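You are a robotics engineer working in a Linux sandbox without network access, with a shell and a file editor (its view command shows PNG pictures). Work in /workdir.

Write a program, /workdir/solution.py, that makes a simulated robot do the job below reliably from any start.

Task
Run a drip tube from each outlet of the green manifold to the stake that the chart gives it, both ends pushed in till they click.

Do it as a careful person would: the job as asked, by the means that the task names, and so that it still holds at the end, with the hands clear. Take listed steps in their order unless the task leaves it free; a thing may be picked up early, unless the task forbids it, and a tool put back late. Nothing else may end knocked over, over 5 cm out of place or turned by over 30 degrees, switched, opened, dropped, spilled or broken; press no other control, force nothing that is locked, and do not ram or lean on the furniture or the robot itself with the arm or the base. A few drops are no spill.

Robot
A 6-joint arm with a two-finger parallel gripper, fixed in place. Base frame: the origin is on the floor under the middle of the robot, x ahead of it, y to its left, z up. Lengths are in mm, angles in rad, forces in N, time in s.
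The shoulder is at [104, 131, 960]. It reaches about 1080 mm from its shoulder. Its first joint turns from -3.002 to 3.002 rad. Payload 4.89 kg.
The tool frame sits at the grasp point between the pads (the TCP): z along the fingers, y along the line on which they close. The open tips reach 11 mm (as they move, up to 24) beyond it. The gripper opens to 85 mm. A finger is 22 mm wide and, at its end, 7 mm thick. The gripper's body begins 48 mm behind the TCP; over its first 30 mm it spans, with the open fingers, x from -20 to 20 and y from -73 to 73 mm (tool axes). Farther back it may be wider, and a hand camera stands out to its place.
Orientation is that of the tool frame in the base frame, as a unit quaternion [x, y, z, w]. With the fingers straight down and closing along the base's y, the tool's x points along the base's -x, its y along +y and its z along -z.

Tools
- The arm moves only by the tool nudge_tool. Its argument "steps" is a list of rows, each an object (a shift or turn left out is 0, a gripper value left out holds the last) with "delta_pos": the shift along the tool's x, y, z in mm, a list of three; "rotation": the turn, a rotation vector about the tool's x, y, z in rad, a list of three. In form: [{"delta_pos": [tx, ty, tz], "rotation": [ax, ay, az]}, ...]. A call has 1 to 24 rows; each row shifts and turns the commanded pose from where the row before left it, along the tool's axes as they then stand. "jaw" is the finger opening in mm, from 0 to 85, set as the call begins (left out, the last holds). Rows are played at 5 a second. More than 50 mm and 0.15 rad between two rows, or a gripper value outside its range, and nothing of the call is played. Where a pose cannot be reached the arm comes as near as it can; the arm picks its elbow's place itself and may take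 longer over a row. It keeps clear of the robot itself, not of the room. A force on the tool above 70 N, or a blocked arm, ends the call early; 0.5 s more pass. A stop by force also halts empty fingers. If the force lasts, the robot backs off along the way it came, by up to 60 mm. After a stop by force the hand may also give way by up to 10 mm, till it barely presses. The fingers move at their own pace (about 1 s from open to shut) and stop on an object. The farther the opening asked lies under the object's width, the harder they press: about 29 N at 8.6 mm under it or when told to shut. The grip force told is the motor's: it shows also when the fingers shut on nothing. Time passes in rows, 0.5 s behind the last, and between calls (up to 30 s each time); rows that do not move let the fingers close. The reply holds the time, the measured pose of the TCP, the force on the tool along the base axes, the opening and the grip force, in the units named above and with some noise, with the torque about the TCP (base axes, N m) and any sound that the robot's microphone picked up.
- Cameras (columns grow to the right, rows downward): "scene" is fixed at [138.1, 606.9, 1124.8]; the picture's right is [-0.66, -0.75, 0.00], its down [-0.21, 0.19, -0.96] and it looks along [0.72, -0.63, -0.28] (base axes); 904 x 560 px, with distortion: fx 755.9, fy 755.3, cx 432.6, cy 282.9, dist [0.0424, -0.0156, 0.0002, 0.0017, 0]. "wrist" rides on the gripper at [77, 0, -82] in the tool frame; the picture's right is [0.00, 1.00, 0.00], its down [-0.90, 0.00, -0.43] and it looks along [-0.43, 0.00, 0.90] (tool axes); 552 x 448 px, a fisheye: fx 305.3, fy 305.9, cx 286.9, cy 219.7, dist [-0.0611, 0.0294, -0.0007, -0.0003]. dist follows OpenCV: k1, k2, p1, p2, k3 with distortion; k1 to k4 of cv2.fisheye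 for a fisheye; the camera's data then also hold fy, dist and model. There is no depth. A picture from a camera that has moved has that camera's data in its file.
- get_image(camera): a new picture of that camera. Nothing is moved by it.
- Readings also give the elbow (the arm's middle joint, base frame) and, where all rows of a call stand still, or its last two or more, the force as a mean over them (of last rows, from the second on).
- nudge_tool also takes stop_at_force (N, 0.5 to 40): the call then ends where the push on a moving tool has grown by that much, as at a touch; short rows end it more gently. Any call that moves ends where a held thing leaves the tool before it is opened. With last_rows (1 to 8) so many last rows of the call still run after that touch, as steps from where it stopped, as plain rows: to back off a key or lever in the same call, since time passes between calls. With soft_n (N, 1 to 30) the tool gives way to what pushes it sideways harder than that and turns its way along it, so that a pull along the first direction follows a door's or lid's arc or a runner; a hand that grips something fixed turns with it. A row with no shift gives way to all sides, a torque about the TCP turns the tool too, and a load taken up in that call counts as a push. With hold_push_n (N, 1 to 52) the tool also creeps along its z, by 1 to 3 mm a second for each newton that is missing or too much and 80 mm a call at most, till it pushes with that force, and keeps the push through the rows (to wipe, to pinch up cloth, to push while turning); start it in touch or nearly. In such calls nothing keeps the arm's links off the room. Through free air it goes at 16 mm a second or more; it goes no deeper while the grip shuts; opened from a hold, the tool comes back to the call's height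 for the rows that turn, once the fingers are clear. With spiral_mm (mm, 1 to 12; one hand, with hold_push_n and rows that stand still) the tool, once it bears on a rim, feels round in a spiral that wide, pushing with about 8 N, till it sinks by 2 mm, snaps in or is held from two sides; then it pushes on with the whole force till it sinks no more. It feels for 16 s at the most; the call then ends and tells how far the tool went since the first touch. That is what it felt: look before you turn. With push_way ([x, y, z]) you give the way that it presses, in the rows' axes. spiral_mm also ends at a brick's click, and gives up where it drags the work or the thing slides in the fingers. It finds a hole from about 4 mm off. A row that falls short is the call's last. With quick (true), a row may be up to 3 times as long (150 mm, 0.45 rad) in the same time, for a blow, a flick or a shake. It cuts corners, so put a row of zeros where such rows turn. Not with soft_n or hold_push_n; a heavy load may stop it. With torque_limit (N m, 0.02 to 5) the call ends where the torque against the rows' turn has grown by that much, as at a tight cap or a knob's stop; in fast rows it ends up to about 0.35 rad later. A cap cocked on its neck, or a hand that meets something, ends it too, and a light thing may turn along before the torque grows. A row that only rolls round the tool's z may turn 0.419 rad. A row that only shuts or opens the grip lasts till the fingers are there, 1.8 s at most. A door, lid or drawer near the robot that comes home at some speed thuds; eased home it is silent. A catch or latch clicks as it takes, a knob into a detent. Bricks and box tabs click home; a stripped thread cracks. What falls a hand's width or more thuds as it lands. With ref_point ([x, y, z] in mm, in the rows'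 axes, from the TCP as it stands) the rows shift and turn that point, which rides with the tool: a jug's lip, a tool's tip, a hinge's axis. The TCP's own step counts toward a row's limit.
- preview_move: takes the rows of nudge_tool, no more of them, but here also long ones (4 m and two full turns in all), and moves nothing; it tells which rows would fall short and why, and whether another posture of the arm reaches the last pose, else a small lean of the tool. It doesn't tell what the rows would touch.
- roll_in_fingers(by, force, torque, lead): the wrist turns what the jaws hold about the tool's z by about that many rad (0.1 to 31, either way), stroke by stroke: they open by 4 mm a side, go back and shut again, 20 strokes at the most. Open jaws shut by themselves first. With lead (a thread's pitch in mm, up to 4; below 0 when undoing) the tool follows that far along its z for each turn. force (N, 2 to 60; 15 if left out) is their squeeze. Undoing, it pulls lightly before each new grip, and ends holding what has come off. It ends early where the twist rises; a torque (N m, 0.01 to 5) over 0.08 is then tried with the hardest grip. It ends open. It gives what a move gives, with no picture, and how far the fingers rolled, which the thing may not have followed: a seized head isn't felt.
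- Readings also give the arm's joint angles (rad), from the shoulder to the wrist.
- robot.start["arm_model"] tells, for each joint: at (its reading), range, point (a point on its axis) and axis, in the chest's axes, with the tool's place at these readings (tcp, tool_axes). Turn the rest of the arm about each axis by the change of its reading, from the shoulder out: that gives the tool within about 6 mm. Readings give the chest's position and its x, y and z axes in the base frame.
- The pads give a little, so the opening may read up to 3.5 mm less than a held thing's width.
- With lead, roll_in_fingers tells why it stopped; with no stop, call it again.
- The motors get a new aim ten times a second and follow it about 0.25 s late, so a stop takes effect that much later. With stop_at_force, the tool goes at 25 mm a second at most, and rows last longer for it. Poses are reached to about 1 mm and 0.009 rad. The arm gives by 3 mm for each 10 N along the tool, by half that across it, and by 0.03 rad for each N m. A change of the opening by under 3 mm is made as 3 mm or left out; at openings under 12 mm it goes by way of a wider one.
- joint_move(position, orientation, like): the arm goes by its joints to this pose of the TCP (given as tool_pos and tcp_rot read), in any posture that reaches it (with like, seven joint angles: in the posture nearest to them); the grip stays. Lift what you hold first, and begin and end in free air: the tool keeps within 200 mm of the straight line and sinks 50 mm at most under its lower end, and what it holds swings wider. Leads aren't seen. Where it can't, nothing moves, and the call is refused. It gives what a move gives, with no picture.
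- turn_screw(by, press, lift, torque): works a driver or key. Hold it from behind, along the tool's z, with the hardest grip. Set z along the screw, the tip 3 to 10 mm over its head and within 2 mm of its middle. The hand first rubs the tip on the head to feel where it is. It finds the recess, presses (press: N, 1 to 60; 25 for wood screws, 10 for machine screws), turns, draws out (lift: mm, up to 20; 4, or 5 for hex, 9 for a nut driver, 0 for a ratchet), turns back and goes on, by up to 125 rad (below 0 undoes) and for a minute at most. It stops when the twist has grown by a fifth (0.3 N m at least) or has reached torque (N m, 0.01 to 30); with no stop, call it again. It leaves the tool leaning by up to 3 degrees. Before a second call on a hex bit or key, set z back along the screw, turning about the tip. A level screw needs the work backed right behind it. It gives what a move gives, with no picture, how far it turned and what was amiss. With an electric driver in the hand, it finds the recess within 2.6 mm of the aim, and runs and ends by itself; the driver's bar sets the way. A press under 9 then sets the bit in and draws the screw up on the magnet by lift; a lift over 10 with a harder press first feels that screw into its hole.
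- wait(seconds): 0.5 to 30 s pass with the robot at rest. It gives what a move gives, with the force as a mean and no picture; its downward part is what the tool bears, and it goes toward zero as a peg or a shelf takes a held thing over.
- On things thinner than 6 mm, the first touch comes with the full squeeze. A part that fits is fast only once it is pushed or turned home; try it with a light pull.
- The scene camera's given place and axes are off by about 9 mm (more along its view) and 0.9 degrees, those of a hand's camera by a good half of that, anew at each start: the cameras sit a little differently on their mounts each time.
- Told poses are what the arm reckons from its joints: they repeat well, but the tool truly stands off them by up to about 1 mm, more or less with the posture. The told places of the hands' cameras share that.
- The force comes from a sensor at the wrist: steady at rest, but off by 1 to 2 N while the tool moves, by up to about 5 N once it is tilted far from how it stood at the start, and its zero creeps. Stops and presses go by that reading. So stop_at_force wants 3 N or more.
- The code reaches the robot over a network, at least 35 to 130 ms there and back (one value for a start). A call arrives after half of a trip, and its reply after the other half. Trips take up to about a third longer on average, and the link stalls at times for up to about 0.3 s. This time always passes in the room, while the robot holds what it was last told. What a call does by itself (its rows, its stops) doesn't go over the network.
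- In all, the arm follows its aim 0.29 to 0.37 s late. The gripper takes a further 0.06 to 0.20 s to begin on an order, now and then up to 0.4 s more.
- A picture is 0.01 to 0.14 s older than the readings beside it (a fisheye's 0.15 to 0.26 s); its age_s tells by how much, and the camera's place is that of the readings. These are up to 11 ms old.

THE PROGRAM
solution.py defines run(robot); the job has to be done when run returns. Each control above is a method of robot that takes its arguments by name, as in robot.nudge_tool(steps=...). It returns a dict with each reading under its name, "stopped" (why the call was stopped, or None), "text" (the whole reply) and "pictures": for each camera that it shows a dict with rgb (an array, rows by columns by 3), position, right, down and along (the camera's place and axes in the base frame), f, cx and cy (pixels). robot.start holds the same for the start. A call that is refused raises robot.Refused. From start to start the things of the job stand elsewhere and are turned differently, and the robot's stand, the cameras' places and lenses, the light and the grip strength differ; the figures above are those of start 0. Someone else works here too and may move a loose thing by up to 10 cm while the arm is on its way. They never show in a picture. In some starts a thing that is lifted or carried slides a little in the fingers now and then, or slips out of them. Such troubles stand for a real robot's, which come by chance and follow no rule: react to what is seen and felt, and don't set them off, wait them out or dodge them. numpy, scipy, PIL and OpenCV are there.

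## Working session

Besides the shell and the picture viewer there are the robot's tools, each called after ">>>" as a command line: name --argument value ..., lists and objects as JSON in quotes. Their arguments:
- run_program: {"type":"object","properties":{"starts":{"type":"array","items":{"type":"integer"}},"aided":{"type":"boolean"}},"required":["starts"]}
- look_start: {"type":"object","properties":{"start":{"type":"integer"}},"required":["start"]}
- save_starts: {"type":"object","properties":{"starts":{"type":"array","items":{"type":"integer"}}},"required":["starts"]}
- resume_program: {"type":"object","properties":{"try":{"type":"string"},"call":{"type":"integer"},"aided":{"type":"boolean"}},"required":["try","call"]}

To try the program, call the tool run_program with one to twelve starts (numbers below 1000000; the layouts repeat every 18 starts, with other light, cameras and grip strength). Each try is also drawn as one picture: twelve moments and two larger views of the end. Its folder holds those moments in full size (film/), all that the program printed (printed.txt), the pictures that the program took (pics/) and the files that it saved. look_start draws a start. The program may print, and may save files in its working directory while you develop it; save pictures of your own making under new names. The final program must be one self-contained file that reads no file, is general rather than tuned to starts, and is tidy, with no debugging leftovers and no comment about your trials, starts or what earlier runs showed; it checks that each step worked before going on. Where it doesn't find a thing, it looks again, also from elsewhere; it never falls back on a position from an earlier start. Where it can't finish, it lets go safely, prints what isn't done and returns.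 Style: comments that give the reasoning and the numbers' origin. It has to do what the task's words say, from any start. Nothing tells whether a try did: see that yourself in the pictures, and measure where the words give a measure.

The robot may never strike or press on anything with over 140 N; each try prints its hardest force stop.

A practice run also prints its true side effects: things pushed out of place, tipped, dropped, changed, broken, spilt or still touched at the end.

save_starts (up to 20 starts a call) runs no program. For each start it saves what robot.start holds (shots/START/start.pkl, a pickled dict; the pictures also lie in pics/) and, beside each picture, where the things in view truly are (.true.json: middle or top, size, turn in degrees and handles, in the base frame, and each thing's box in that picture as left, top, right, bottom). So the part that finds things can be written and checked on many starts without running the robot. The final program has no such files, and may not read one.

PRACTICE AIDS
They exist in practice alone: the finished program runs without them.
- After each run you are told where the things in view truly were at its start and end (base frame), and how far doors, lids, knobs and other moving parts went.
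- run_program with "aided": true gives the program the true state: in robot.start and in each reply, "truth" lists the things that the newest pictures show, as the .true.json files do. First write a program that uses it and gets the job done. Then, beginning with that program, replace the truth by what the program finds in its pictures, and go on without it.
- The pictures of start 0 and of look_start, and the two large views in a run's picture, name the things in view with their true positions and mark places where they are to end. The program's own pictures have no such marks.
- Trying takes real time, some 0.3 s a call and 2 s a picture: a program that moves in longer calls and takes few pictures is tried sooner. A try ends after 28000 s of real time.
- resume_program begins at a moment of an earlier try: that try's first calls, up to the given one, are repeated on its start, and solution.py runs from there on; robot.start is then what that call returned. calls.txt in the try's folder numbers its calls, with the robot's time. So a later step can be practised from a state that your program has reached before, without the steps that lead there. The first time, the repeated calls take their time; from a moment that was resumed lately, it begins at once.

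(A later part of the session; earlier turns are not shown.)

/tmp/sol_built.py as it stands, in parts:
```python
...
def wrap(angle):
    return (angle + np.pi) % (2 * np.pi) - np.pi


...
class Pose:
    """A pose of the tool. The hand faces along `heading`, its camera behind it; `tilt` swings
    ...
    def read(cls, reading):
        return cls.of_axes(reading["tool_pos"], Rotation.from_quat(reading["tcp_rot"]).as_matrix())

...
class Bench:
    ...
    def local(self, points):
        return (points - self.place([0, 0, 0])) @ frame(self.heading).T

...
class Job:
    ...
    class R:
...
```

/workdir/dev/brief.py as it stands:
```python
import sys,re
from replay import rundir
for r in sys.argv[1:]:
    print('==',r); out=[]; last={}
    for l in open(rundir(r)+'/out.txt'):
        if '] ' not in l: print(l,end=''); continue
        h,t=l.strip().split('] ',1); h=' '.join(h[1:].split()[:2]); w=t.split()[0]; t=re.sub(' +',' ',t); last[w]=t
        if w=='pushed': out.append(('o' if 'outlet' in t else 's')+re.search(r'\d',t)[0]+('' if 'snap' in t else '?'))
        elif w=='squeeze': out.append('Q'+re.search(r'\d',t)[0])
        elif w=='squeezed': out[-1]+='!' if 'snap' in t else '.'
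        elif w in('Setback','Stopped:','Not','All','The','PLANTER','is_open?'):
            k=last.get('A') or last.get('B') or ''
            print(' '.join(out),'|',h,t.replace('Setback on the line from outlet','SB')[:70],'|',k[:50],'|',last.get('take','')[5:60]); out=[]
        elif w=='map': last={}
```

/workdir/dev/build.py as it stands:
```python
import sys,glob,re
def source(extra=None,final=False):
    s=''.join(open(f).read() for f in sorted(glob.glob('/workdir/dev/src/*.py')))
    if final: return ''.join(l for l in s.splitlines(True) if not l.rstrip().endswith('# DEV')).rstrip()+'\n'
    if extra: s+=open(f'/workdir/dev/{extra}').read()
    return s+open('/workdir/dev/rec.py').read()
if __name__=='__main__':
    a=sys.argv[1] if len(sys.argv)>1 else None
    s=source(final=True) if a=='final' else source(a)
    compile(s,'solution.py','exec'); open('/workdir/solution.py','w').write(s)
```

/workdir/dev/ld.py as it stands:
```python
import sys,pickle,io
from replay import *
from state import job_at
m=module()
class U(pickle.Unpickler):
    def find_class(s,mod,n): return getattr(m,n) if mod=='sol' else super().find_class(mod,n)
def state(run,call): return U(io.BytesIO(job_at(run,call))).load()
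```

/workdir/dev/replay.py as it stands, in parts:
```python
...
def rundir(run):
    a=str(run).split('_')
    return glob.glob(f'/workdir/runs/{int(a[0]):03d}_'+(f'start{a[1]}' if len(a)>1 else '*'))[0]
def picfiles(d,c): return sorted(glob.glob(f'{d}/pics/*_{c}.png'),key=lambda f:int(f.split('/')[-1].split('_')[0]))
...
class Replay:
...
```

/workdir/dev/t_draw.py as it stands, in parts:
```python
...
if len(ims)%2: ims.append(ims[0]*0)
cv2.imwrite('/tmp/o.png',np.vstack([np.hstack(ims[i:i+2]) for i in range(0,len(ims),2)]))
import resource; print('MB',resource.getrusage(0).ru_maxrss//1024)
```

```bash
cd /workdir/dev; python3 - <<'E'
s=open('brief.py').read()
s=s.replace("        elif w=='squeezed'","        elif w in('draw','rake'): out.append('<'+t[:22].replace('[','').replace('.','')+'>')\n        elif w=='squeezed'")
s=s.replace("        elif w in('Setback'","        elif 'into the open first' in t: pass\n        elif w in('Setback'")
s=s.replace("for r in sys.argv[1:]:","import glob\nfor r in [x for a in sys.argv[1:] for x in ([a] if '_' in a else [a+'_'+d.split('start')[1] for d in sorted(glob.glob(f'/workdir/runs/{int(a):03d}_*'))])]:")
open('brief.py','w').write(s)
E
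python3 brief.py 34
```

```text
== 34_0
o4 s4 o1 s1 o2 s2 o3 s3 o5 s5 o6 s6 | c575 p148 All lines are run, and every end has clicked. |  | 
== 34_13
<draw 64 0 -25 94 6> o4 s4 o1 s1 | c280 p76 SB 2: the connector has slid in the fingers. | A [-95. 199. 6.] [-109. -256. 6.] 60 0 wait 2 [1,  | True 12.8 [1.38 0. 0.67] tilt 14 roll 0 collar -18.75
o2 s2? o3 s3? o5 s5? | c611 p152 SB 6: the fingers did not get hold of one thing alone. | A [-376. 156. -41.] None 354 0 wait 1 [1] | False 0.0 [-50.95 0. 190.56] tilt 12 roll 0 collar -17.
<draw 37 147 -406 87> | c647 p160 SB 6: the fingers did not get hold of one thing alone. | A [-381. 166. -63.] None 619 None wait 0 [0] | False 0.0 [-57.17 0. 246.11] tilt -43 roll 0 collar -21
 | c750 p173 SB 6: the fingers did not get hold of one thing alone. | A [-371. 160. -50.] None 760 60 wait 1 [1] | False 0.0 [-842.86 0. -846.56] tilt 12 roll 0 collar -2
 | c784 p183 SB 6: no loose tube is in sight. |  | 
 | c817 p193 SB 6: no loose tube is in sight. |  | 
 | c850 p203 SB 6: no loose tube is in sight. |  | 
 | c883 p213 SB 6: no loose tube is in sight. |  | 
 | c901 p218 Not done: no tube has clicked into the stake of line 2, the stake of l |  | 
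== 34_21
o4 s4 o1 s1? | c250 p68 SB 2: the connector has slid in the fingers. | A [-82. 251. 6.] [ -64. -207. 6.] 68 0 wait 1 [1,  | True 12.8 [ 0.43 -0. 3.41] tilt 4 roll -10 collar -24.5
o2 <draw 99 171 -216 150> | c349 p94 SB 2: the fingers did not get hold of one thing alone. | B (array([-92., 248., 13.]), -13) [ 3.68 19.02 523 | False 0.0 [-0.94 -0. 0.54] tilt 37 roll 0 collar -26.0
 | c373 p102 SB 2: the fingers did not get hold of one thing alone. | B (array([-95., 248., 12.]), -12) [ 3.31 17.83 510 | False 0.0 [-1.2 -0. 1.6] tilt 27 roll 0 collar -26.5
<draw 179 75 -173 256> s2 o3 s3? o5 s5 <draw 0 0  -62 -348 > o6 s6? Q1! Q3! Q6! | c839 p221 All lines are run, and every end has clicked. |  | 
== 34_28
o4 | c107 p37 SB 4: the connector has slid in the fingers. | B (array([-218., 302., 6.]), 81) [ 4.8 17.33 19.23 | False 12.8 [ 0.75 -0. 0.03] tilt 4 roll 0 collar -13.25
s4 o1 s1 | c274 p77 SB 2: the tube is caught. | A [-124. 145. 6.] [-275. -259. 6.] 112 0 wait 4 [2 | True 12.8 [0.66 0. 1.46] tilt 14 roll 0 collar -18.5
o2 s2 o3 s3 <draw 19 75  -37 -175> o5 s5 o6 s6? Q6! | c722 p182 All lines are run, and every end has clicked. |  | 
== 34_30
o4 s4 o1 s1? o2 <draw 47 187 -193 129> <draw 176 0 -78 279 > | c315 p85 SB 2: the fingers did not get hold of one thing alone. | B (array([-78., 279., 6.]), 28) [ 5.83 65.14 342.6 | False 0.0 [-0.44 -0. 0.64] tilt 24 roll 0 collar -12.25
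<draw 223 91 -142 229> <draw 29 115 -214 234> <draw 63 155 -212 218> <draw 79 59 -159 264> s2 o3 s3? o5 s5? o6 s6 Q1! Q3! Q5! | c846 p220 All lines are run, and every end has clicked. |  | 
== 34_35
o4 s4 o1 s1 o2 s2? o3 s3? o5 s5 o6 s6? Q2! Q3! Q6! | c674 p172 All lines are run, and every end has clicked. |  | 
== 34_4
o4 <draw 39 155 -175 247> s4 <draw 13 51 -116 122> <draw 19 75 -177 163> <rake 7  -1 141 2] > <draw 0 0 -31 283 6> o1 | c331 p99 SB 1: the tube's loose end is not in sight. | B None [ 4.31 347.12 843.15] | 
s1 o2 s2 o3 s3? o5 s5? o6 s6? Q3! Q5! | c811 p216 is_open? the stake of line 3 |  | 
 | c813 p217 is_open? the stake of line 5 |  | 
Q6! | c842 p226 is_open? the stake of line 3 |  | 
 | c844 p227 is_open? the stake of line 5 |  | 
 | c846 p228 is_open? the stake of line 6 |  | 
 | c846 p228 All lines are run, and every end has clicked. |  | 
== 34_9
o4 s4 o1 s1 o2 s2 | c326 p88 SB 3: the connector sits badly in the fingers. | A [ -85. -263. 6.] [-107. 190. 6.] 69 0 wait 1 [1, | True 12.8 [ 2.37 -0. 2.88] tilt 4 roll 5 collar -19.5
o3 s3 o5 s5 o6 s6 | c610 p156 All lines are run, and every end has clicked. |  | 
```

```bash
cd /workdir/dev; cat moved.py; grep -v "  log\|planter\|before" /workdir/runs/034_start13/out.txt | sed -n '5,200p' | sed -E 's/ +/ /g' | cut -c1-260
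```

```text
import sys,re,numpy as np
from replay import rundir
for r in sys.argv[1:]:
    prev=None; k=''; out=[]
    for l in open(rundir(r)+'/out.txt'):
        t=l.split('] ',1)[-1]
        if t[:2] in('A ','B '): k=t[0]
        if t.startswith('Setback') or t.startswith('Trying'): k=k.lower()
        if t.startswith('map'):
            M=np.array([e[:2] for e in eval(t[t.index('['):]) if e[2]<40 and e[4]>.79 or e[2]==6]).reshape(-1,2)
            if prev is not None and len(prev) and len(M):
                d=np.linalg.norm(M[:,None]-prev,axis=-1).min(1); out.append(k+str(sorted(int(x) for x in d if x>12)).replace(' ',''))
            prev=M
    print(r,' '.join(out[:14]))
[c45 p22 76s] map [(-57, 227, 6, 74, 0.97), (-94, 199, 6, 81, 0.97), (-25, 94, 6, 87, 0.96), (-59, -224, 6, -78, 0.96), (-129, -153, 6, -93, 0.96), (-109, -256, 6, -101, 0.96), (-61, -364, 6, -91, 0.95), (-193, -369, 6, -91, 0.94), (-112, 304, 6, 85, 0.94), (-
[c45 p22 76s] A [-25. 94. 6.] [ -61. -364. 6.] 225 36 wait 0 [0, 3, 3, 4, 6, 6]
[c49 p24 102s] inspect [-24.56 94.25 5.9 ] -1.7 0.95 [ 0.3 0.98 -0.6 ]
[c49 p24 102s] draw 64 0 [-25. 94. 6.]
[c56 p25 115s] take True 12.4 [-0.09 -0. 5.27] tilt 4 roll -20 collar -19.0
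[c57 p25 117s] Setback on the line from outlet 4: the connector has to be moved into the open first.
[c57 p25 117s] put down [-170. 160. 6.5]
[c72 p30 147s] map [(-58, 228, 6, 74, 0.97), (-95, 199, 6, 80, 0.97), (-35, -275, 6, -75, 0.96), (-173, 160, 6, 99, 0.96), (-109, -256, 6, -100, 0.96), (-129, -153, 6, -92, 0.95), (-60, -224, 6, -76, 0.95), (-112, 304, 6, 85, 0.94), (-193, -368, 6, -91, 0.94),
[c72 p30 147s] A [-173. 160. 6.] [ -35. -275. 6.] -175 4 wait 0 [0, 3, 3, 4, 6, 6]
[c76 p32 173s] inspect [-173.42 160.87 6.74] -2.3 0.96 [-0.67 0.74 0.24]
[c83 p33 185s] take True 12.8 [ 0.05 -0. 0.68] tilt 4 roll 0 collar -18.5
[c87 p33 214s] lift True 12.8 [ 0.9 -1.5 -0.5] None
[c88 p33 214s] landing [-189. 311.98 6.5 ]
[c105 p35 250s] pushed outlet 4 snap 12.1 slid 0.0 [11.56 -0.74 1.57] [0.9 0.11 3.36]
[c118 p40 270s] map snap [(-58, 227, 6, 74, 0.97), (-95, 199, 6, 81, 0.97), (-129, -154, 6, -93, 0.95), (-193, -369, 6, -91, 0.94), (-132, 307, 6, 86, 0.94), (-112, 304, 6, 84, 0.93), (-214, 310, 6, 84, 0.93), (-279, 73, 6, 117, 0.91), (-265, -115, 6, -112, 0.
[c118 p40 270s] B (array([-214., 310., 6.]), 84) [ 2.09 15.36 18.22]
[c122 p42 290s] inspect [-213.69 309.9 7.91] -0.6 0.92 [-0.03 0.28 1.41]
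[c129 p43 302s] take True 12.8 [0.75 0. 0.55] tilt 4 roll 0 collar -19.5
[c153 p46 350s] pushed the stake of line 4 snap 9.0 slid -0.25 [12.4 0.16 0.28] [3.89 1.94 0.03]
[c166 p51 369s] map snap [(-129, -153, 6, -94, 0.95), (-112, 305, 6, 84, 0.95), (-58, 227, 6, 74, 0.95), (-95, 199, 6, 81, 0.95), (-193, -369, 6, -91, 0.94), (-132, 307, 6, 87, 0.94), (-279, 73, 6, 117, 0.91), (-265, -115, 6, -112, 0.88), (-93, -227, 6, -88, 0
[c166 p51 369s] A [-129. -153. 6.] [-112. 305. 6.] 63 0 wait 2 [2, 2, 3, 5, 5]
[c170 p53 394s] inspect [-129.14 -153.16 6.71] -0.8 0.95 [-0.15 0.17 0.21]
[c177 p54 406s] take True 12.8 [-0.05 -0. 0.71] tilt 4 roll 0 collar -19.5
[c181 p54 434s] lift True 12.8 [ 0.6 -2.2 -1.3] None
[c182 p54 434s] landing [-189. 420.03 6.5 ]
[c197 p56 465s] pushed outlet 1 snap 11.2 slid -0.25 [11.09 -0.53 -1.1 ] [ 0.88 -0.34 0.9 ]
[c210 p61 484s] map snap [(-189, 414, 6, 78, 0.96), (-132, 308, 6, 85, 0.95), (-95, 199, 6, 80, 0.95), (-58, 227, 6, 73, 0.94), (-193, -369, 6, -91, 0.94), (-279, 73, 6, 117, 0.91), (-265, -115, 6, -112, 0.89), (-109, -256, 6, -101, 0.89), (-93, -227, 6, -87, 
[c210 p61 484s] B (array([-189., 414., 6.]), 78) [ 1.5 161.16 744.73]
[c214 p63 504s] inspect [-188.64 413.64 6.73] -1.6 0.96 [ 0.29 -0.22 0.23]
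[c221 p64 516s] take True 12.8 [0.75 0. 0.66] tilt 4 roll 0 collar -19.0
[c247 p67 571s] pushed the stake of line 1 snap 9.6 slid 0.0 [10.65 -0.82 0.7 ] [ 1.45 -2.57 1.47]
[c260 p72 589s] map snap [(-193, -369, 6, -90, 0.94), (-95, 199, 6, 80, 0.94), (-58, 227, 6, 75, 0.93), (-132, 308, 6, 86, 0.92), (-279, 73, 6, 117, 0.92), (-265, -115, 6, -112, 0.9), (-93, -227, 6, -88, 0.89), (-109, -256, 6, -100, 0.88)]
[c260 p72 589s] A [-95. 199. 6.] [-109. -256. 6.] 60 0 wait 2 [1, 2, 4, 4]
[c264 p74 609s] inspect [-94.32 199.75 7.15] -0.7 0.92 [0.23 0.87 0.65]
[c271 p75 621s] take True 12.8 [1.38 0. 0.67] tilt 14 roll 0 collar -18.75
[c275 p75 651s] lift True 12.4 [ 0.9 -2.1 -0.6] None
[c276 p75 651s] landing [-189. 384.02 6.5 ]
[c280 p76 666s] Setback on the line from outlet 2: the connector has slid in the fingers.
[c280 p76 666s] put down [-100. 14.02 6.5 ]
[c295 p81 692s] map snap [(-92, -228, 6, -89, 0.96), (-193, -369, 6, -91, 0.94), (-74, 16, 14, -62, 0.94), (-59, 228, 6, 76, 0.92), (-132, 308, 6, 86, 0.91), (-265, -115, 6, -112, 0.9), (-279, 73, 6, 118, 0.84), (-267, 89, 6, -110, 0.76)]
[c295 p81 692s] A [ -92. -228. 6.] [-59. 228. 6.] 34 0 wait 1 [1, 4, 4, 4]
[c299 p83 714s] inspect [ -92.13 -227.35 6.35] -0.3 0.95 [-0.5 0.32 -0.15]
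[c306 p84 726s] take True 12.8 [-1.37 -0. 0.72] tilt 4 roll 0 collar -19.5
[c310 p84 756s] lift True 12.8 [ 0.9 -1.9 -0.1] None
[c311 p84 756s] landing [-189. 384.02 6.5 ]
[c326 p86 787s] pushed outlet 2 snap 12.0 slid 0.0 [11.78 -0.48 -1.26] [ 0.91 -0.31 2.01]
[c339 p91 806s] map snap [(-222, 371, 6, 83, 0.95), (-193, -369, 6, -90, 0.93), (-257, -124, 6, -100, 0.91), (-126, 311, 6, 81, 0.91), (-302, 62, 6, 125, 0.81)]
[c339 p91 806s] B (array([-222., 371., 6.]), 83) [ 1.79 144.2 322.56]
[c343 p93 825s] inspect [-222.19 371.51 7.27] 0.3 0.95 [-0.01 0.32 0.77]
[c350 p94 837s] take True 12.8 [2.65 0. 0.73] tilt 5 roll 0 collar -19.5
[c379 p97 904s] pushed the stake of line 2 10.2 slid -0.25 [11.81 0.04 0.36] [ 1.16 -2.65 1.3 ]
[c392 p102 922s] map [(-193, -368, 6, -90, 0.94), (-257, -124, 6, -100, 0.91), (-126, 312, 6, 79, 0.9), (-302, 62, 6, 125, 0.81)]
[c392 p102 922s] A [-193. -368. 6.] [-302. 62. 6.] 94 0 wait 3 [3, 3]
[c396 p104 938s] inspect [-192.32 -368.68 6.33] -1.2 0.95 [ 0.34 -0.05 -0.17]
[c403 p105 951s] take True 12.8 [-1.58 -0. 0.79] tilt 3 roll 0 collar -19.25
[c407 p105 980s] lift True 12.8 [ 1.3 -2.1 -1. ] None
[c408 p105 980s] landing [-234. -312.01 6.5 ]
[c423 p107 1011s] pushed outlet 3 snap 12.1 slid -0.25 [12.33 -0.99 0.91] [ 1.36 -1.06 0.98]
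[c436 p112 1031s] map snap [(-256, -124, 6, -99, 0.93), (-249, -297, 6, -91, 0.9), (-126, 312, 6, 81, 0.89)]
[c436 p112 1031s] B (array([-249., -297., 6.]), -91) [ 2.01 15.75 349.01]
[c440 p114 1046s] inspect [-249.12 -295.59 7.37] 2.6 0.93 [-0.79 0.53 0.87]
[c447 p115 1058s] take True 12.8 [-1.03 0. 1. ] tilt 3 roll 0 collar -20.25
[c474 p118 1122s] pushed the stake of line 3 10.5 slid -0.25 [ 9.98 -0.24 -1.65] [ 0.69 -0.62 1.67]
[c487 p123 1140s] map [(-256, -124, 6, -99, 0.93), (-126, 312, 6, 80, 0.88), (110, -137, 6, -5, 0.56)]
[c487 p123 1140s] A [-256. -124. 6.] [-126. 312. 6.] 76 0 wait 2 [2]
[c491 p125 1156s] inspect [-256.59 -124.05 6.25] -0.8 0.94 [-0.25 -0.04 -0.25]
[c498 p126 1168s] take True 12.8 [-2.28 -0. 0.86] tilt 3 roll 0 collar -19.5
[c502 p126 1196s] lift True 12.8 [ 1. -2.2 -1.6] None
[c503 p126 1196s] landing [-189. -384.07 6.5 ]
[c517 p128 1226s] pushed outlet 5 snap 7.4 slid -0.75 [11.08 -0.75 -0.6 ] [0.81 0.38 0.29]
[c530 p133 1246s] map snap [(-188, -346, 6, -72, 0.95)]
[c530 p133 1246s] B (array([-188., -346., 6.]), -72) [1.63]
[c534 p135 1260s] inspect [-188.43 -345.74 6.83] -0.5 0.95 [-0.31 0.1 0.33]
[c541 p136 1272s] take True 12.8 [-2.38 -0. 1.22] tilt 3 roll 0 collar -19.75
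[c564 p139 1326s] pushed the stake of line 5 7.8 slid -0.5 [ 6.98 -0.58 -0.39] [ 1.55 -0.05 1.2 ]
[c577 p144 1344s] map []
[c587 p149 1362s] A [-376. 156. -41.] None 354 0 wait 1 [1]
[c594 p151 1395s] inspect [-376.35 156.8 -43.5 ] -44.6 0.93 [-1.18 0.17 -2.04]
[c611 p152 1460s] take False 0.0 [-50.95 0. 190.56] tilt 12 roll 0 collar -17.0
[c611 p152 1460s] Setback on the line from outlet 6: the fingers did not get hold of one thing alone.
[c623 p157 1481s] map [(-381, 166, -63, -119, 0.95)]
[c623 p157 1481s] A [-381. 166. -63.] None 619 None wait 0 [0]
[c627 p159 1498s] inspect [-376.25 155.31 -54.22] 56.2 0.9 [10.83 -5.34 8.85]
[c627 p159 1498s] draw 37 147 [-406. 87. -155.]
[c647 p160 1571s] take False 0.0 [-57.17 0. 246.11] tilt -43 roll 0 collar -21.5
[c647 p160 1571s] Setback on the line from outlet 6: the fingers did not get hold of one thing alone.
[c661 p165 1593s] map []
[c671 p170 1608s] A [-371. 160. -50.] None 760 60 wait 1 [1]
[c676 p172 1624s] inspect [-374.8 156.82 -42.25] -43.7 0.97 [-0.46 -5.16 8.01]
[c750 p173 1763s] take False 0.0 [-842.86 0. -846.56] tilt 12 roll 0 collar -29.0
[c750 p173 1763s] Setback on the line from outlet 6: the fingers did not get hold of one thing alone.
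[c768 p178 1782s] map []
[c784 p183 1795s] Setback on the line from outlet 6: no loose tube is in sight.
[c802 p188 1811s] map []
[c817 p193 1823s] Setback on the line from outlet 6: no loose tube is in sight.
[c835 p198 1839s] map []
[c850 p203 1851s] Setback on the line from outlet 6: no loose tube is in sight.
[c868 p208 1867s] map []
[c883 p213 1878s] Setback on the line from outlet 6: no loose tube is in sight.
[c901 p218 1894s] map []
[c901 p218 1894s] Not done: no tube has clicked into the stake of line 2, the stake of line 3, the stake of line 5, outlet 6, the stake of line 6.
```

View /workdir/runs/034_start13/film.png

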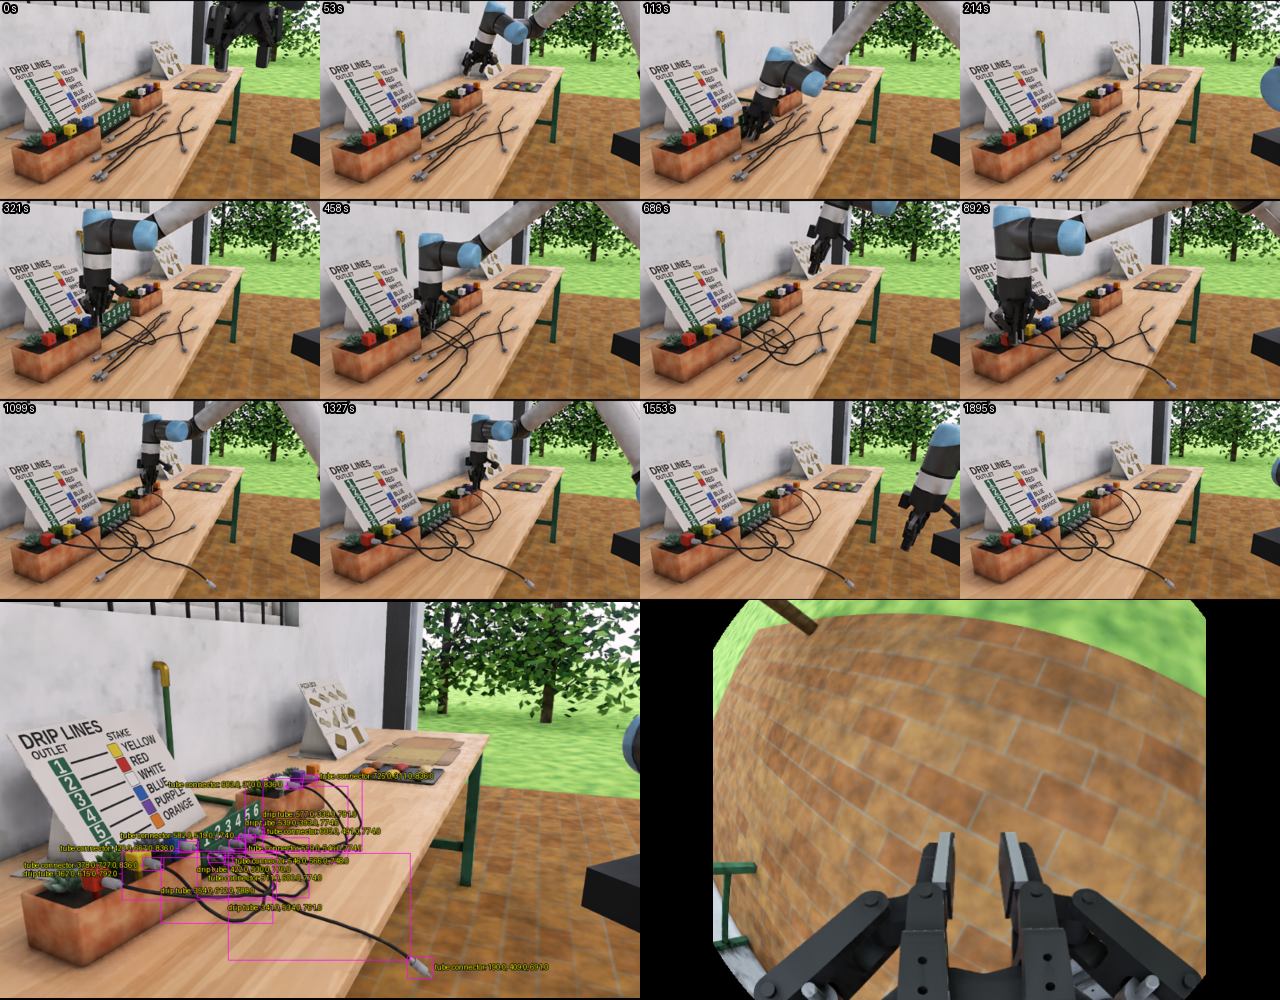

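```bash
cd /workdir/dev; cat > calls.py <<'E'
from ld import *
import re
run=sys.argv[1]; R=Replay(run); L=open(R.dir+'/out.txt').read().split('\n')
c0=int(re.match(r'\[c(\d+)',[l for l in L if '] map' in l][0])[1]); b=state(run,c0)['job']['bench']
for i in range(int(sys.argv[2]),int(sys.argv[3])):
    n,k,r=R.log[i]
    if n!='nudge_tool': continue
    q=m.Pose.read(r); st=r['stopped']
    extra=[x for x in r['text'].split('\n') if not re.match(r'(time|tool_pos|tcp_rot|contact_force|wrist_torque|opening|grip_force|joint angles|elbow|chest|mean force)',x)]
    print(i+1,len(k['steps']),k.get('jaw',''),k.get('stop_at_force',''),b.local(q.position).round(),round(m.wrap(q.heading-b.heading)/m.DEG),round(q.tilt/m.DEG),round(q.roll/m.DEG),np.round(r['contact_force']),r['opening'],np.round(r['joint angles'],1) if len(sys.argv)>4 else '',' '.join(extra)[:int(sys.argv[4]) if len(sys.argv)>4 else 60])
E
python3 calls.py 34_13 586 612 330 | sed -E 's/ +/ /g'; python3 calls.py 34_13 670 690 230 | sed -E 's/ +/ /g'
```

```text
588 24 22.0 [-402. 93. 178.] -167 9 -3 [0. 1. 1.] 22.4 [ 0.8 -0.1 0. 2.2 2. 1.5 3. ] joints allow a turn about the tool's z of: [0.0, -5.934]
589 3 22.0 [-402. 93. 178.] -167 9 -3 [0. 1. 1.] 22.4 [ 0.8 -0.1 0. 2.2 2. 1.5 3. ] joints allow a turn about the tool's z of: [0.0, -5.934]
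591 24 22.0 [-407. 156. 175.] 29 -8 5 [0. 1. 0.] 22.4 [ 0.9 -0. 0. 2.2 2. 1.5 -0.3] joints allow a turn about the tool's z of: [3.316, -2.618]
592 24 22.0 [-412. 208. 172.] -167 10 -3 [1. 0. 1.] 22.4 [ 1.1 0.1 0. 2.1 2. 1.5 -3. ] joints allow a turn about the tool's z of: [5.934, 0.0]
593 2 22.0 [-412. 208. 172.] -167 10 -3 [1. 0. 1.] 22.4 [ 1.1 0.1 0. 2.1 2. 1.5 -3. ] joints allow a turn about the tool's z of: [5.934, 0.0]
595 24 32 [-424. 166. 170.] 17 -30 4 [0. 2. 1.] 32.5 [ 1. 0.2 0. 2. 1.6 1.5 -0.1] joints allow a turn about the tool's z of: [2.967, -2.967]
596 23 32 [-435. 127. 168.] -145 -32 -6 [-1. 0. 0.] 32.5 [ 0.6 -0.4 0. 2.8 2.7 1.1 2.5] out of reach, approached as far as the arm can: row 23 (row 23: the arm would meet the robot's body; short by 2.0 mm and 0.122 rad) joints allow a turn about the tool's z of: [0.524, -5.411]
597 9 [-435. 127. 168.] -145 -32 -6 [-1. 0. 0.] 32.5 [ 0.6 -0.4 0. 2.8 2.7 1.1 2.5] out of reach, approached as far as the arm can: row 1 (row 1: the arm would meet the robot's body; short by 18.0 mm and 0.0 rad) joints allow a turn about the tool's z of: [0.524, -5.411]
598 24 6 [-435. 127. 168.] -145 -32 -6 [-2. 0. 0.] 32.5 [ 0.6 -0.4 0. 2.8 2.7 1.1 2.5] out of reach, approached as far as the arm can: row 1 (row 1: the arm would meet the robot's body; short by 5.0 mm and 0.0 rad) joints allow a turn about the tool's z of: [0.524, -5.411]
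599 15 6 [-435. 127. 168.] -145 -32 -6 [-1. 0. 0.] 32.5 [ 0.6 -0.4 0. 2.8 2.7 1.1 2.5] out of reach, approached as far as the arm can: row 1 (row 1: the arm would meet the robot's body; short by 5.0 mm and 0.0 rad) joints allow a turn about the tool's z of: [0.524, -5.411]
600 24 4 [-435. 127. 168.] -145 -32 -6 [-1. 0. 0.] 32.5 [ 0.6 -0.4 0. 2.8 2.7 1.1 2.5] joints allow a turn about the tool's z of: [0.0, -5.411]
601 24 4 [-435. 127. 168.] -145 -32 -6 [-1. 0. 0.] 32.5 [ 0.6 -0.4 0. 2.8 2.7 1.1 2.5] joints allow a turn about the tool's z of: [0.0, -5.411]
602 24 4 [-435. 127. 168.] -145 -32 -6 [-1. 1. 0.] 32.5 [ 0.6 -0.4 0. 2.8 2.7 1.1 2.5] joints allow a turn about the tool's z of: [0.0, -5.411]
603 24 4 [-435. 127. 168.] -145 -32 -6 [-2. 0. 0.] 32.5 [ 0.6 -0.4 0. 2.8 2.7 1.1 2.5] joints allow a turn about the tool's z of: [0.0, -5.411]
604 24 4 [-435. 127. 168.] -145 -32 -6 [-1. 0. 0.] 32.5 [ 0.6 -0.4 0. 2.8 2.7 1.1 2.5] joints allow a turn about the tool's z of: [0.0, -5.411]
605 24 4 [-435. 127. 168.] -145 -32 -6 [-1. 0. 0.] 32.5 [ 0.6 -0.4 0. 2.8 2.7 1.1 2.5] joints allow a turn about the tool's z of: [0.0, -5.411]
606 24 4 [-435. 127. 168.] -145 -32 -6 [-1. 1. 0.] 32.5 [ 0.6 -0.4 0. 2.8 2.7 1.1 2.5] joints allow a turn about the tool's z of: [0.0, -5.411]
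607 24 4 [-435. 127. 168.] -145 -32 -6 [-1. 0. 0.] 32.5 [ 0.6 -0.4 0. 2.8 2.7 1.1 2.5] joints allow a turn about the tool's z of: [0.0, -5.411]
608 13 4 [-435. 127. 168.] -145 -32 -6 [-1. 0. 1.] 32.5 [ 0.6 -0.4 0. 2.8 2.7 1.1 2.5] joints allow a turn about the tool's z of: [0.0, -5.411]
609 5 [-435. 127. 168.] -145 -32 -6 [-1. 1. 0.] 32.5 [ 0.6 -0.4 0. 2.8 2.7 1.1 2.5] out of reach, approached as far as the arm can: row 1 (row 1: the arm would meet the robot's body; short by 40.0 mm and 0.0 rad) joints allow a turn about the tool's z of: [0.0, -5.411]
610 3 0 [-435. 127. 168.] -145 -32 -6 [-1. 0. 0.] 0.0 [ 0.6 -0.4 0. 2.8 2.7 1.1 2.5] joints allow a turn about the tool's z of: [0.0, -5.411]
612 3 22.0 [-435. 127. 168.] -145 -32 -6 [-1. 0. 0.] 22.0 [ 0.6 -0.4 0. 2.8 2.7 1.1 2.5] joints allow a turn about the tool's z of: [0.0, -5.411]
672 24 22.0 [-415. 15. 255.] -1 15 0 [-0. 0. 0.] 21.6 [ 0.5 -0.6 0. 2.4 2.1 1.5 -0.2] out of reach, approached as far as the arm can: row 1 (row 1: the arm would meet the robot's body; short by 6.0 mm and 0.122 rad) joints allow a turn about the tool's z of: [3.142, -2.793] stops so far: 1, the hardest at 73 N
673 2 22.0 [-416. 15. 255.] -1 15 0 [-0. 0. -0.] 21.6 [ 0.5 -0.6 0. 2.4 2.1 1.5 -0.2] joints allow a turn about the tool's z of: [3.142, -2.793] stops so far: 1, the hardest at 73 N
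675 11 22.0 [-471. -158. 150.] 5 15 -1 [ 0. -0. -1.] 21.6 [-0.3 -0.6 0. 2.7 2.2 1.3 -1.1] joints allow a turn about the tool's z of: [4.014, -1.92] stops so far: 1, the hardest at 73 N
677 6 32 [-625. -399. 124.] 5 -25 -1 [-0. 1. 0.] 31.6 [-0.6 0. 0. 2.4 2.4 2. -1.4] joints allow a turn about the tool's z of: [4.363, -1.571] stops so far: 1, the hardest at 73 N
678 24 [-922. -725. -23.] 5 -25 -1 [0. 1. 1.] 31.6 [-1.2 0.9 0. 1.7 2.8 2. -2. ] joints allow a turn about the tool's z of: [5.061, -1.047] stops so far: 1, the hardest at 73 N
679 7 [-998. -794. -86.] 5 -25 -1 [1. 1. 1.] 31.6 [-1.3 1.1 0. 1.4 2.7 1.9 -2.1] joints allow a turn about the tool's z of: [5.061, -0.873] stops so far: 1, the hardest at 73 N
680 24 6 [-1098. -859. -105.] 5 -25 -1 [1. 1. 0.] 31.6 [-1.3 1.3 0. 1. 2.5 1.9 -2.2] joints allow a turn about the tool's z of: [5.236, -0.873] stops so far: 1, the hardest at 73 N
681 24 6 [-1192. -919. -124.] 5 -25 -1 [0. 1. 1.] 31.6 [-1.4 1.7 0. 0. 2.1 1.9 -2.2] out of reach, approached as far as the arm can: row 24 (row 24: joint 3 at its end (1 is at the shoulder); short by 6.0 mm and 0.0 rad) joints allow a turn about the tool's z of: [5.236, -0.698] stops so far: 1, the hardest at 73 
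682 24 6 [-1193. -919. -124.] 5 -25 -1 [1. 1. 1.] 31.6 [-1.4 1.8 0. 0. 2.1 1.9 -2.2] out of reach, approached as far as the arm can: row 1 (row 1: joint 3 at its end (1 is at the shoulder); short by 4.0 mm and 0.0 rad) joints allow a turn about the tool's z of: [5.236, -0.698] stops so far: 1, the hardest at 73 N
683 24 6 [-1194. -919. -124.] 5 -25 -2 [1. 1. 1.] 31.6 [-1.4 1.8 0. 0. 2.1 1.9 -2.2] out of reach, approached as far as the arm can: row 1 (row 1: joint 3 at its end (1 is at the shoulder); short by 4.0 mm and 0.0 rad) joints allow a turn about the tool's z of: [5.236, -0.698] stops so far: 1, the hardest at 73 N
684 24 6 [-1195. -920. -124.] 5 -25 -2 [1. 0. 1.] 31.6 [-1.4 1.8 0. 0. 2.1 1.9 -2.2] out of reach, approached as far as the arm can: row 1 (row 1: joint 3 at its end (1 is at the shoulder); short by 4.0 mm and 0.0 rad) joints allow a turn about the tool's z of: [5.236, -0.698] stops so far: 1, the hardest at 73 N
685 24 6 [-1196. -919. -123.] 5 -25 -2 [0. 1. 1.] 31.6 [-1.4 1.8 0. 0. 2.1 1.9 -2.2] out of reach, approached as far as the arm can: row 1 (row 1: joint 3 at its end (1 is at the shoulder); short by 4.0 mm and 0.0 rad) joints allow a turn about the tool's z of: [5.236, -0.698] stops so far: 1, the hardest at 73 N
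686 24 6 [-1198. -919. -123.] 5 -25 -2 [0. 0. 1.] 31.6 [-1.4 1.8 0. 0. 2.1 1.9 -2.2] out of reach, approached as far as the arm can: row 1 (row 1: joint 3 at its end (1 is at the shoulder); short by 4.0 mm and 0.0 rad) joints allow a turn about the tool's z of: [5.236, -0.698] stops so far: 1, the hardest at 73 N
687 24 6 [-1199. -919. -124.] 5 -25 -2 [0. 1. 0.] 31.6 [-1.4 1.8 0. 0. 2.1 1.9 -2.3] out of reach, approached as far as the arm can: row 1 (row 1: joint 3 at its end (1 is at the shoulder); short by 4.0 mm and 0.0 rad) joints allow a turn about the tool's z of: [5.236, -0.698] stops so far: 1, the hardest at 73 N
688 24 6 [-1200. -919. -123.] 5 -25 -2 [-0. 1. 0.] 31.6 [-1.4 1.8 0. 0. 2.1 1.9 -2.3] out of reach, approached as far as the arm can: row 1 (row 1: joint 3 at its end (1 is at the shoulder); short by 4.0 mm and 0.0 rad) joints allow a turn about the tool's z of: [5.236, -0.698] stops so far: 1, the hardest at 73 N
689 10 6 [-1201. -920. -124.] 6 -25 -2 [0. 1. 1.] 31.6 [-1.4 1.8 0. 0. 2.1 1.9 -2.3] out of reach, approached as far as the arm can: row 1 (row 1: joint 3 at its end (1 is at the shoulder); short by 4.0 mm and 0.0 rad) joints allow a turn about the tool's z of: [5.236, -0.698] stops so far: 1, the hardest at 73 N
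690 24 4 [-1204. -919. -123.] 6 -25 -3 [1. 1. 0.] 31.6 [-1.4 1.8 0. 0. 2.1 1.9 -2.3] out of reach, approached as far as the arm can: row 5 (row 5: joint 3 at its end (1 is at the shoulder); short by 3.0 mm and 0.0 rad) joints allow a turn about the tool's z of: [5.236, -0.698] stops so far: 1, the hardest at 73 N
```

```bash
cd /workdir/dev; python3 moved.py 34_0 34_4 34_9 34_13 34_21 34_28 34_30 34_35; python3 calls.py 34_13 626 650 150 | sed -E 's/ +/ /g' | grep -i "force\|stop" | head -3; python3 - <<'E'
from replay import *
R=Replay('34_13'); print(R.log[595][2].keys()); print([l for l in open(R.dir+'/out.txt') if 'before outlet 2' in l])
import re
for r in ('34_21','34_28'):
    L=open(rundir(r)+'/out.txt').read().split('\n'); i=[k for k,l in enumerate(L) if 'has slid' in l][0]; print(*[re.sub(' +',' ',l)[:150] for l in L[i-5:i]],sep='\n')
import cv2
ims=[]
for r,ps in (('34_13',(75,76)),('34_21',(67,68)),('34_28',(35,37))):
    fs=picfiles(rundir(r),'wrist')
    ims.append(np.vstack([cv2.resize(cv2.imread(fs[p])[::-1,::-1][90:230,195:335],None,fx=3,fy=3,interpolation=cv2.INTER_CUBIC) for p in ps]))
cv2.imwrite('/tmp/o.png',np.hstack(ims))
E
```

```text
34_0 A[71] B[] A[17,25,25,96] B[18] A[22,66] B[] A[61] B[] A[64] B[] A[214]
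34_4 A[12,29,35,47,56] b[28,30,62,91] B[12,13,25,27,44] A[58,66] A[14,82] a[21,41,73,97] a[83] A[21,43,121,161] b[] B[] A[22,117,184] B[] A[53] B[]
34_9 A[18,19,69] B[] A[97] B[] A[50] B[] a[17,50] A[58] B[] A[133] B[] A[160]
34_13 a[56,88] A[33,83] B[] A[121] B[] a[20,184] A[12,25,109] B[] A[90] B[366] A[232]
34_21 A[56] B[] A[81] B[64] a[19,26,114] A[22] b[17] b[] b[] b[75] B[] A[48] B[] A[130]
34_28 A[61] b[34] B[] A[128] B[] a[] A[91] B[] A[53] B[] a[108] A[163] B[] A[149]
34_30 A[84,108] B[] A[159] B[] A[21,33] b[25,67,68,187] b[16] b[53] b[15] b[] b[99,182] B[] A[60] B[]
34_35 A[14,19,72] B[] A[169] B[] A[15,16,99] B[] A[28,46] B[] A[68] B[] A[102]
dict_keys(['stopped', 'text', 'time', 'tool_pos', 'tcp_rot', 'contact_force', 'wrist_torque', 'opening', 'grip_force', 'joint angles', 'elbow', 'out of reach, approached as far as the arm can', "joints allow a turn about the tool's z of", 'chest position', 'chest axes', 'pictures'])
['[c280 p76 666s] before outlet 2 4.0 [0.26 0.08 0.  ]\n', '[c315 p85 770s] before outlet 2 0.0 [0.15 0.12 0.  ]\n']
[c234 p66 533s] inspect [-81.13 250.85 6.78] -1.2 0.94 [0.89 0.25 0.28]
[c241 p67 545s] take True 12.8 [ 0.43 -0. 3.41] tilt 4 roll -10 collar -24.5
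[c245 p67 576s] lift True 12.8 [ 0.2 -1.6 0.7] None
[c246 p67 576s] landing [-158. 384.17 6.5 ]
[c250 p68 590s] before outlet 2 -5.0 [-0.01 -0.29 0. ]
[c90 p32 196s] B (array([-218., 302., 6.]), 81) [ 4.8 17.33 19.23]
[c94 p34 217s] inspect [-218.28 302.49 9.06] -0.8 0.9 [0.05 0.1 2.56]
[c101 p35 229s] take False 12.8 [ 0.75 -0. 0.03] tilt 4 roll 0 collar -13.25
[c105 p36 239s] planter [-0.2+0.1j -0.3+0.j -0.2-0.1j] 0.0
[c107 p37 242s] before the stake of line 4 8.75 [ 0.31 -0.14 0. ]
```

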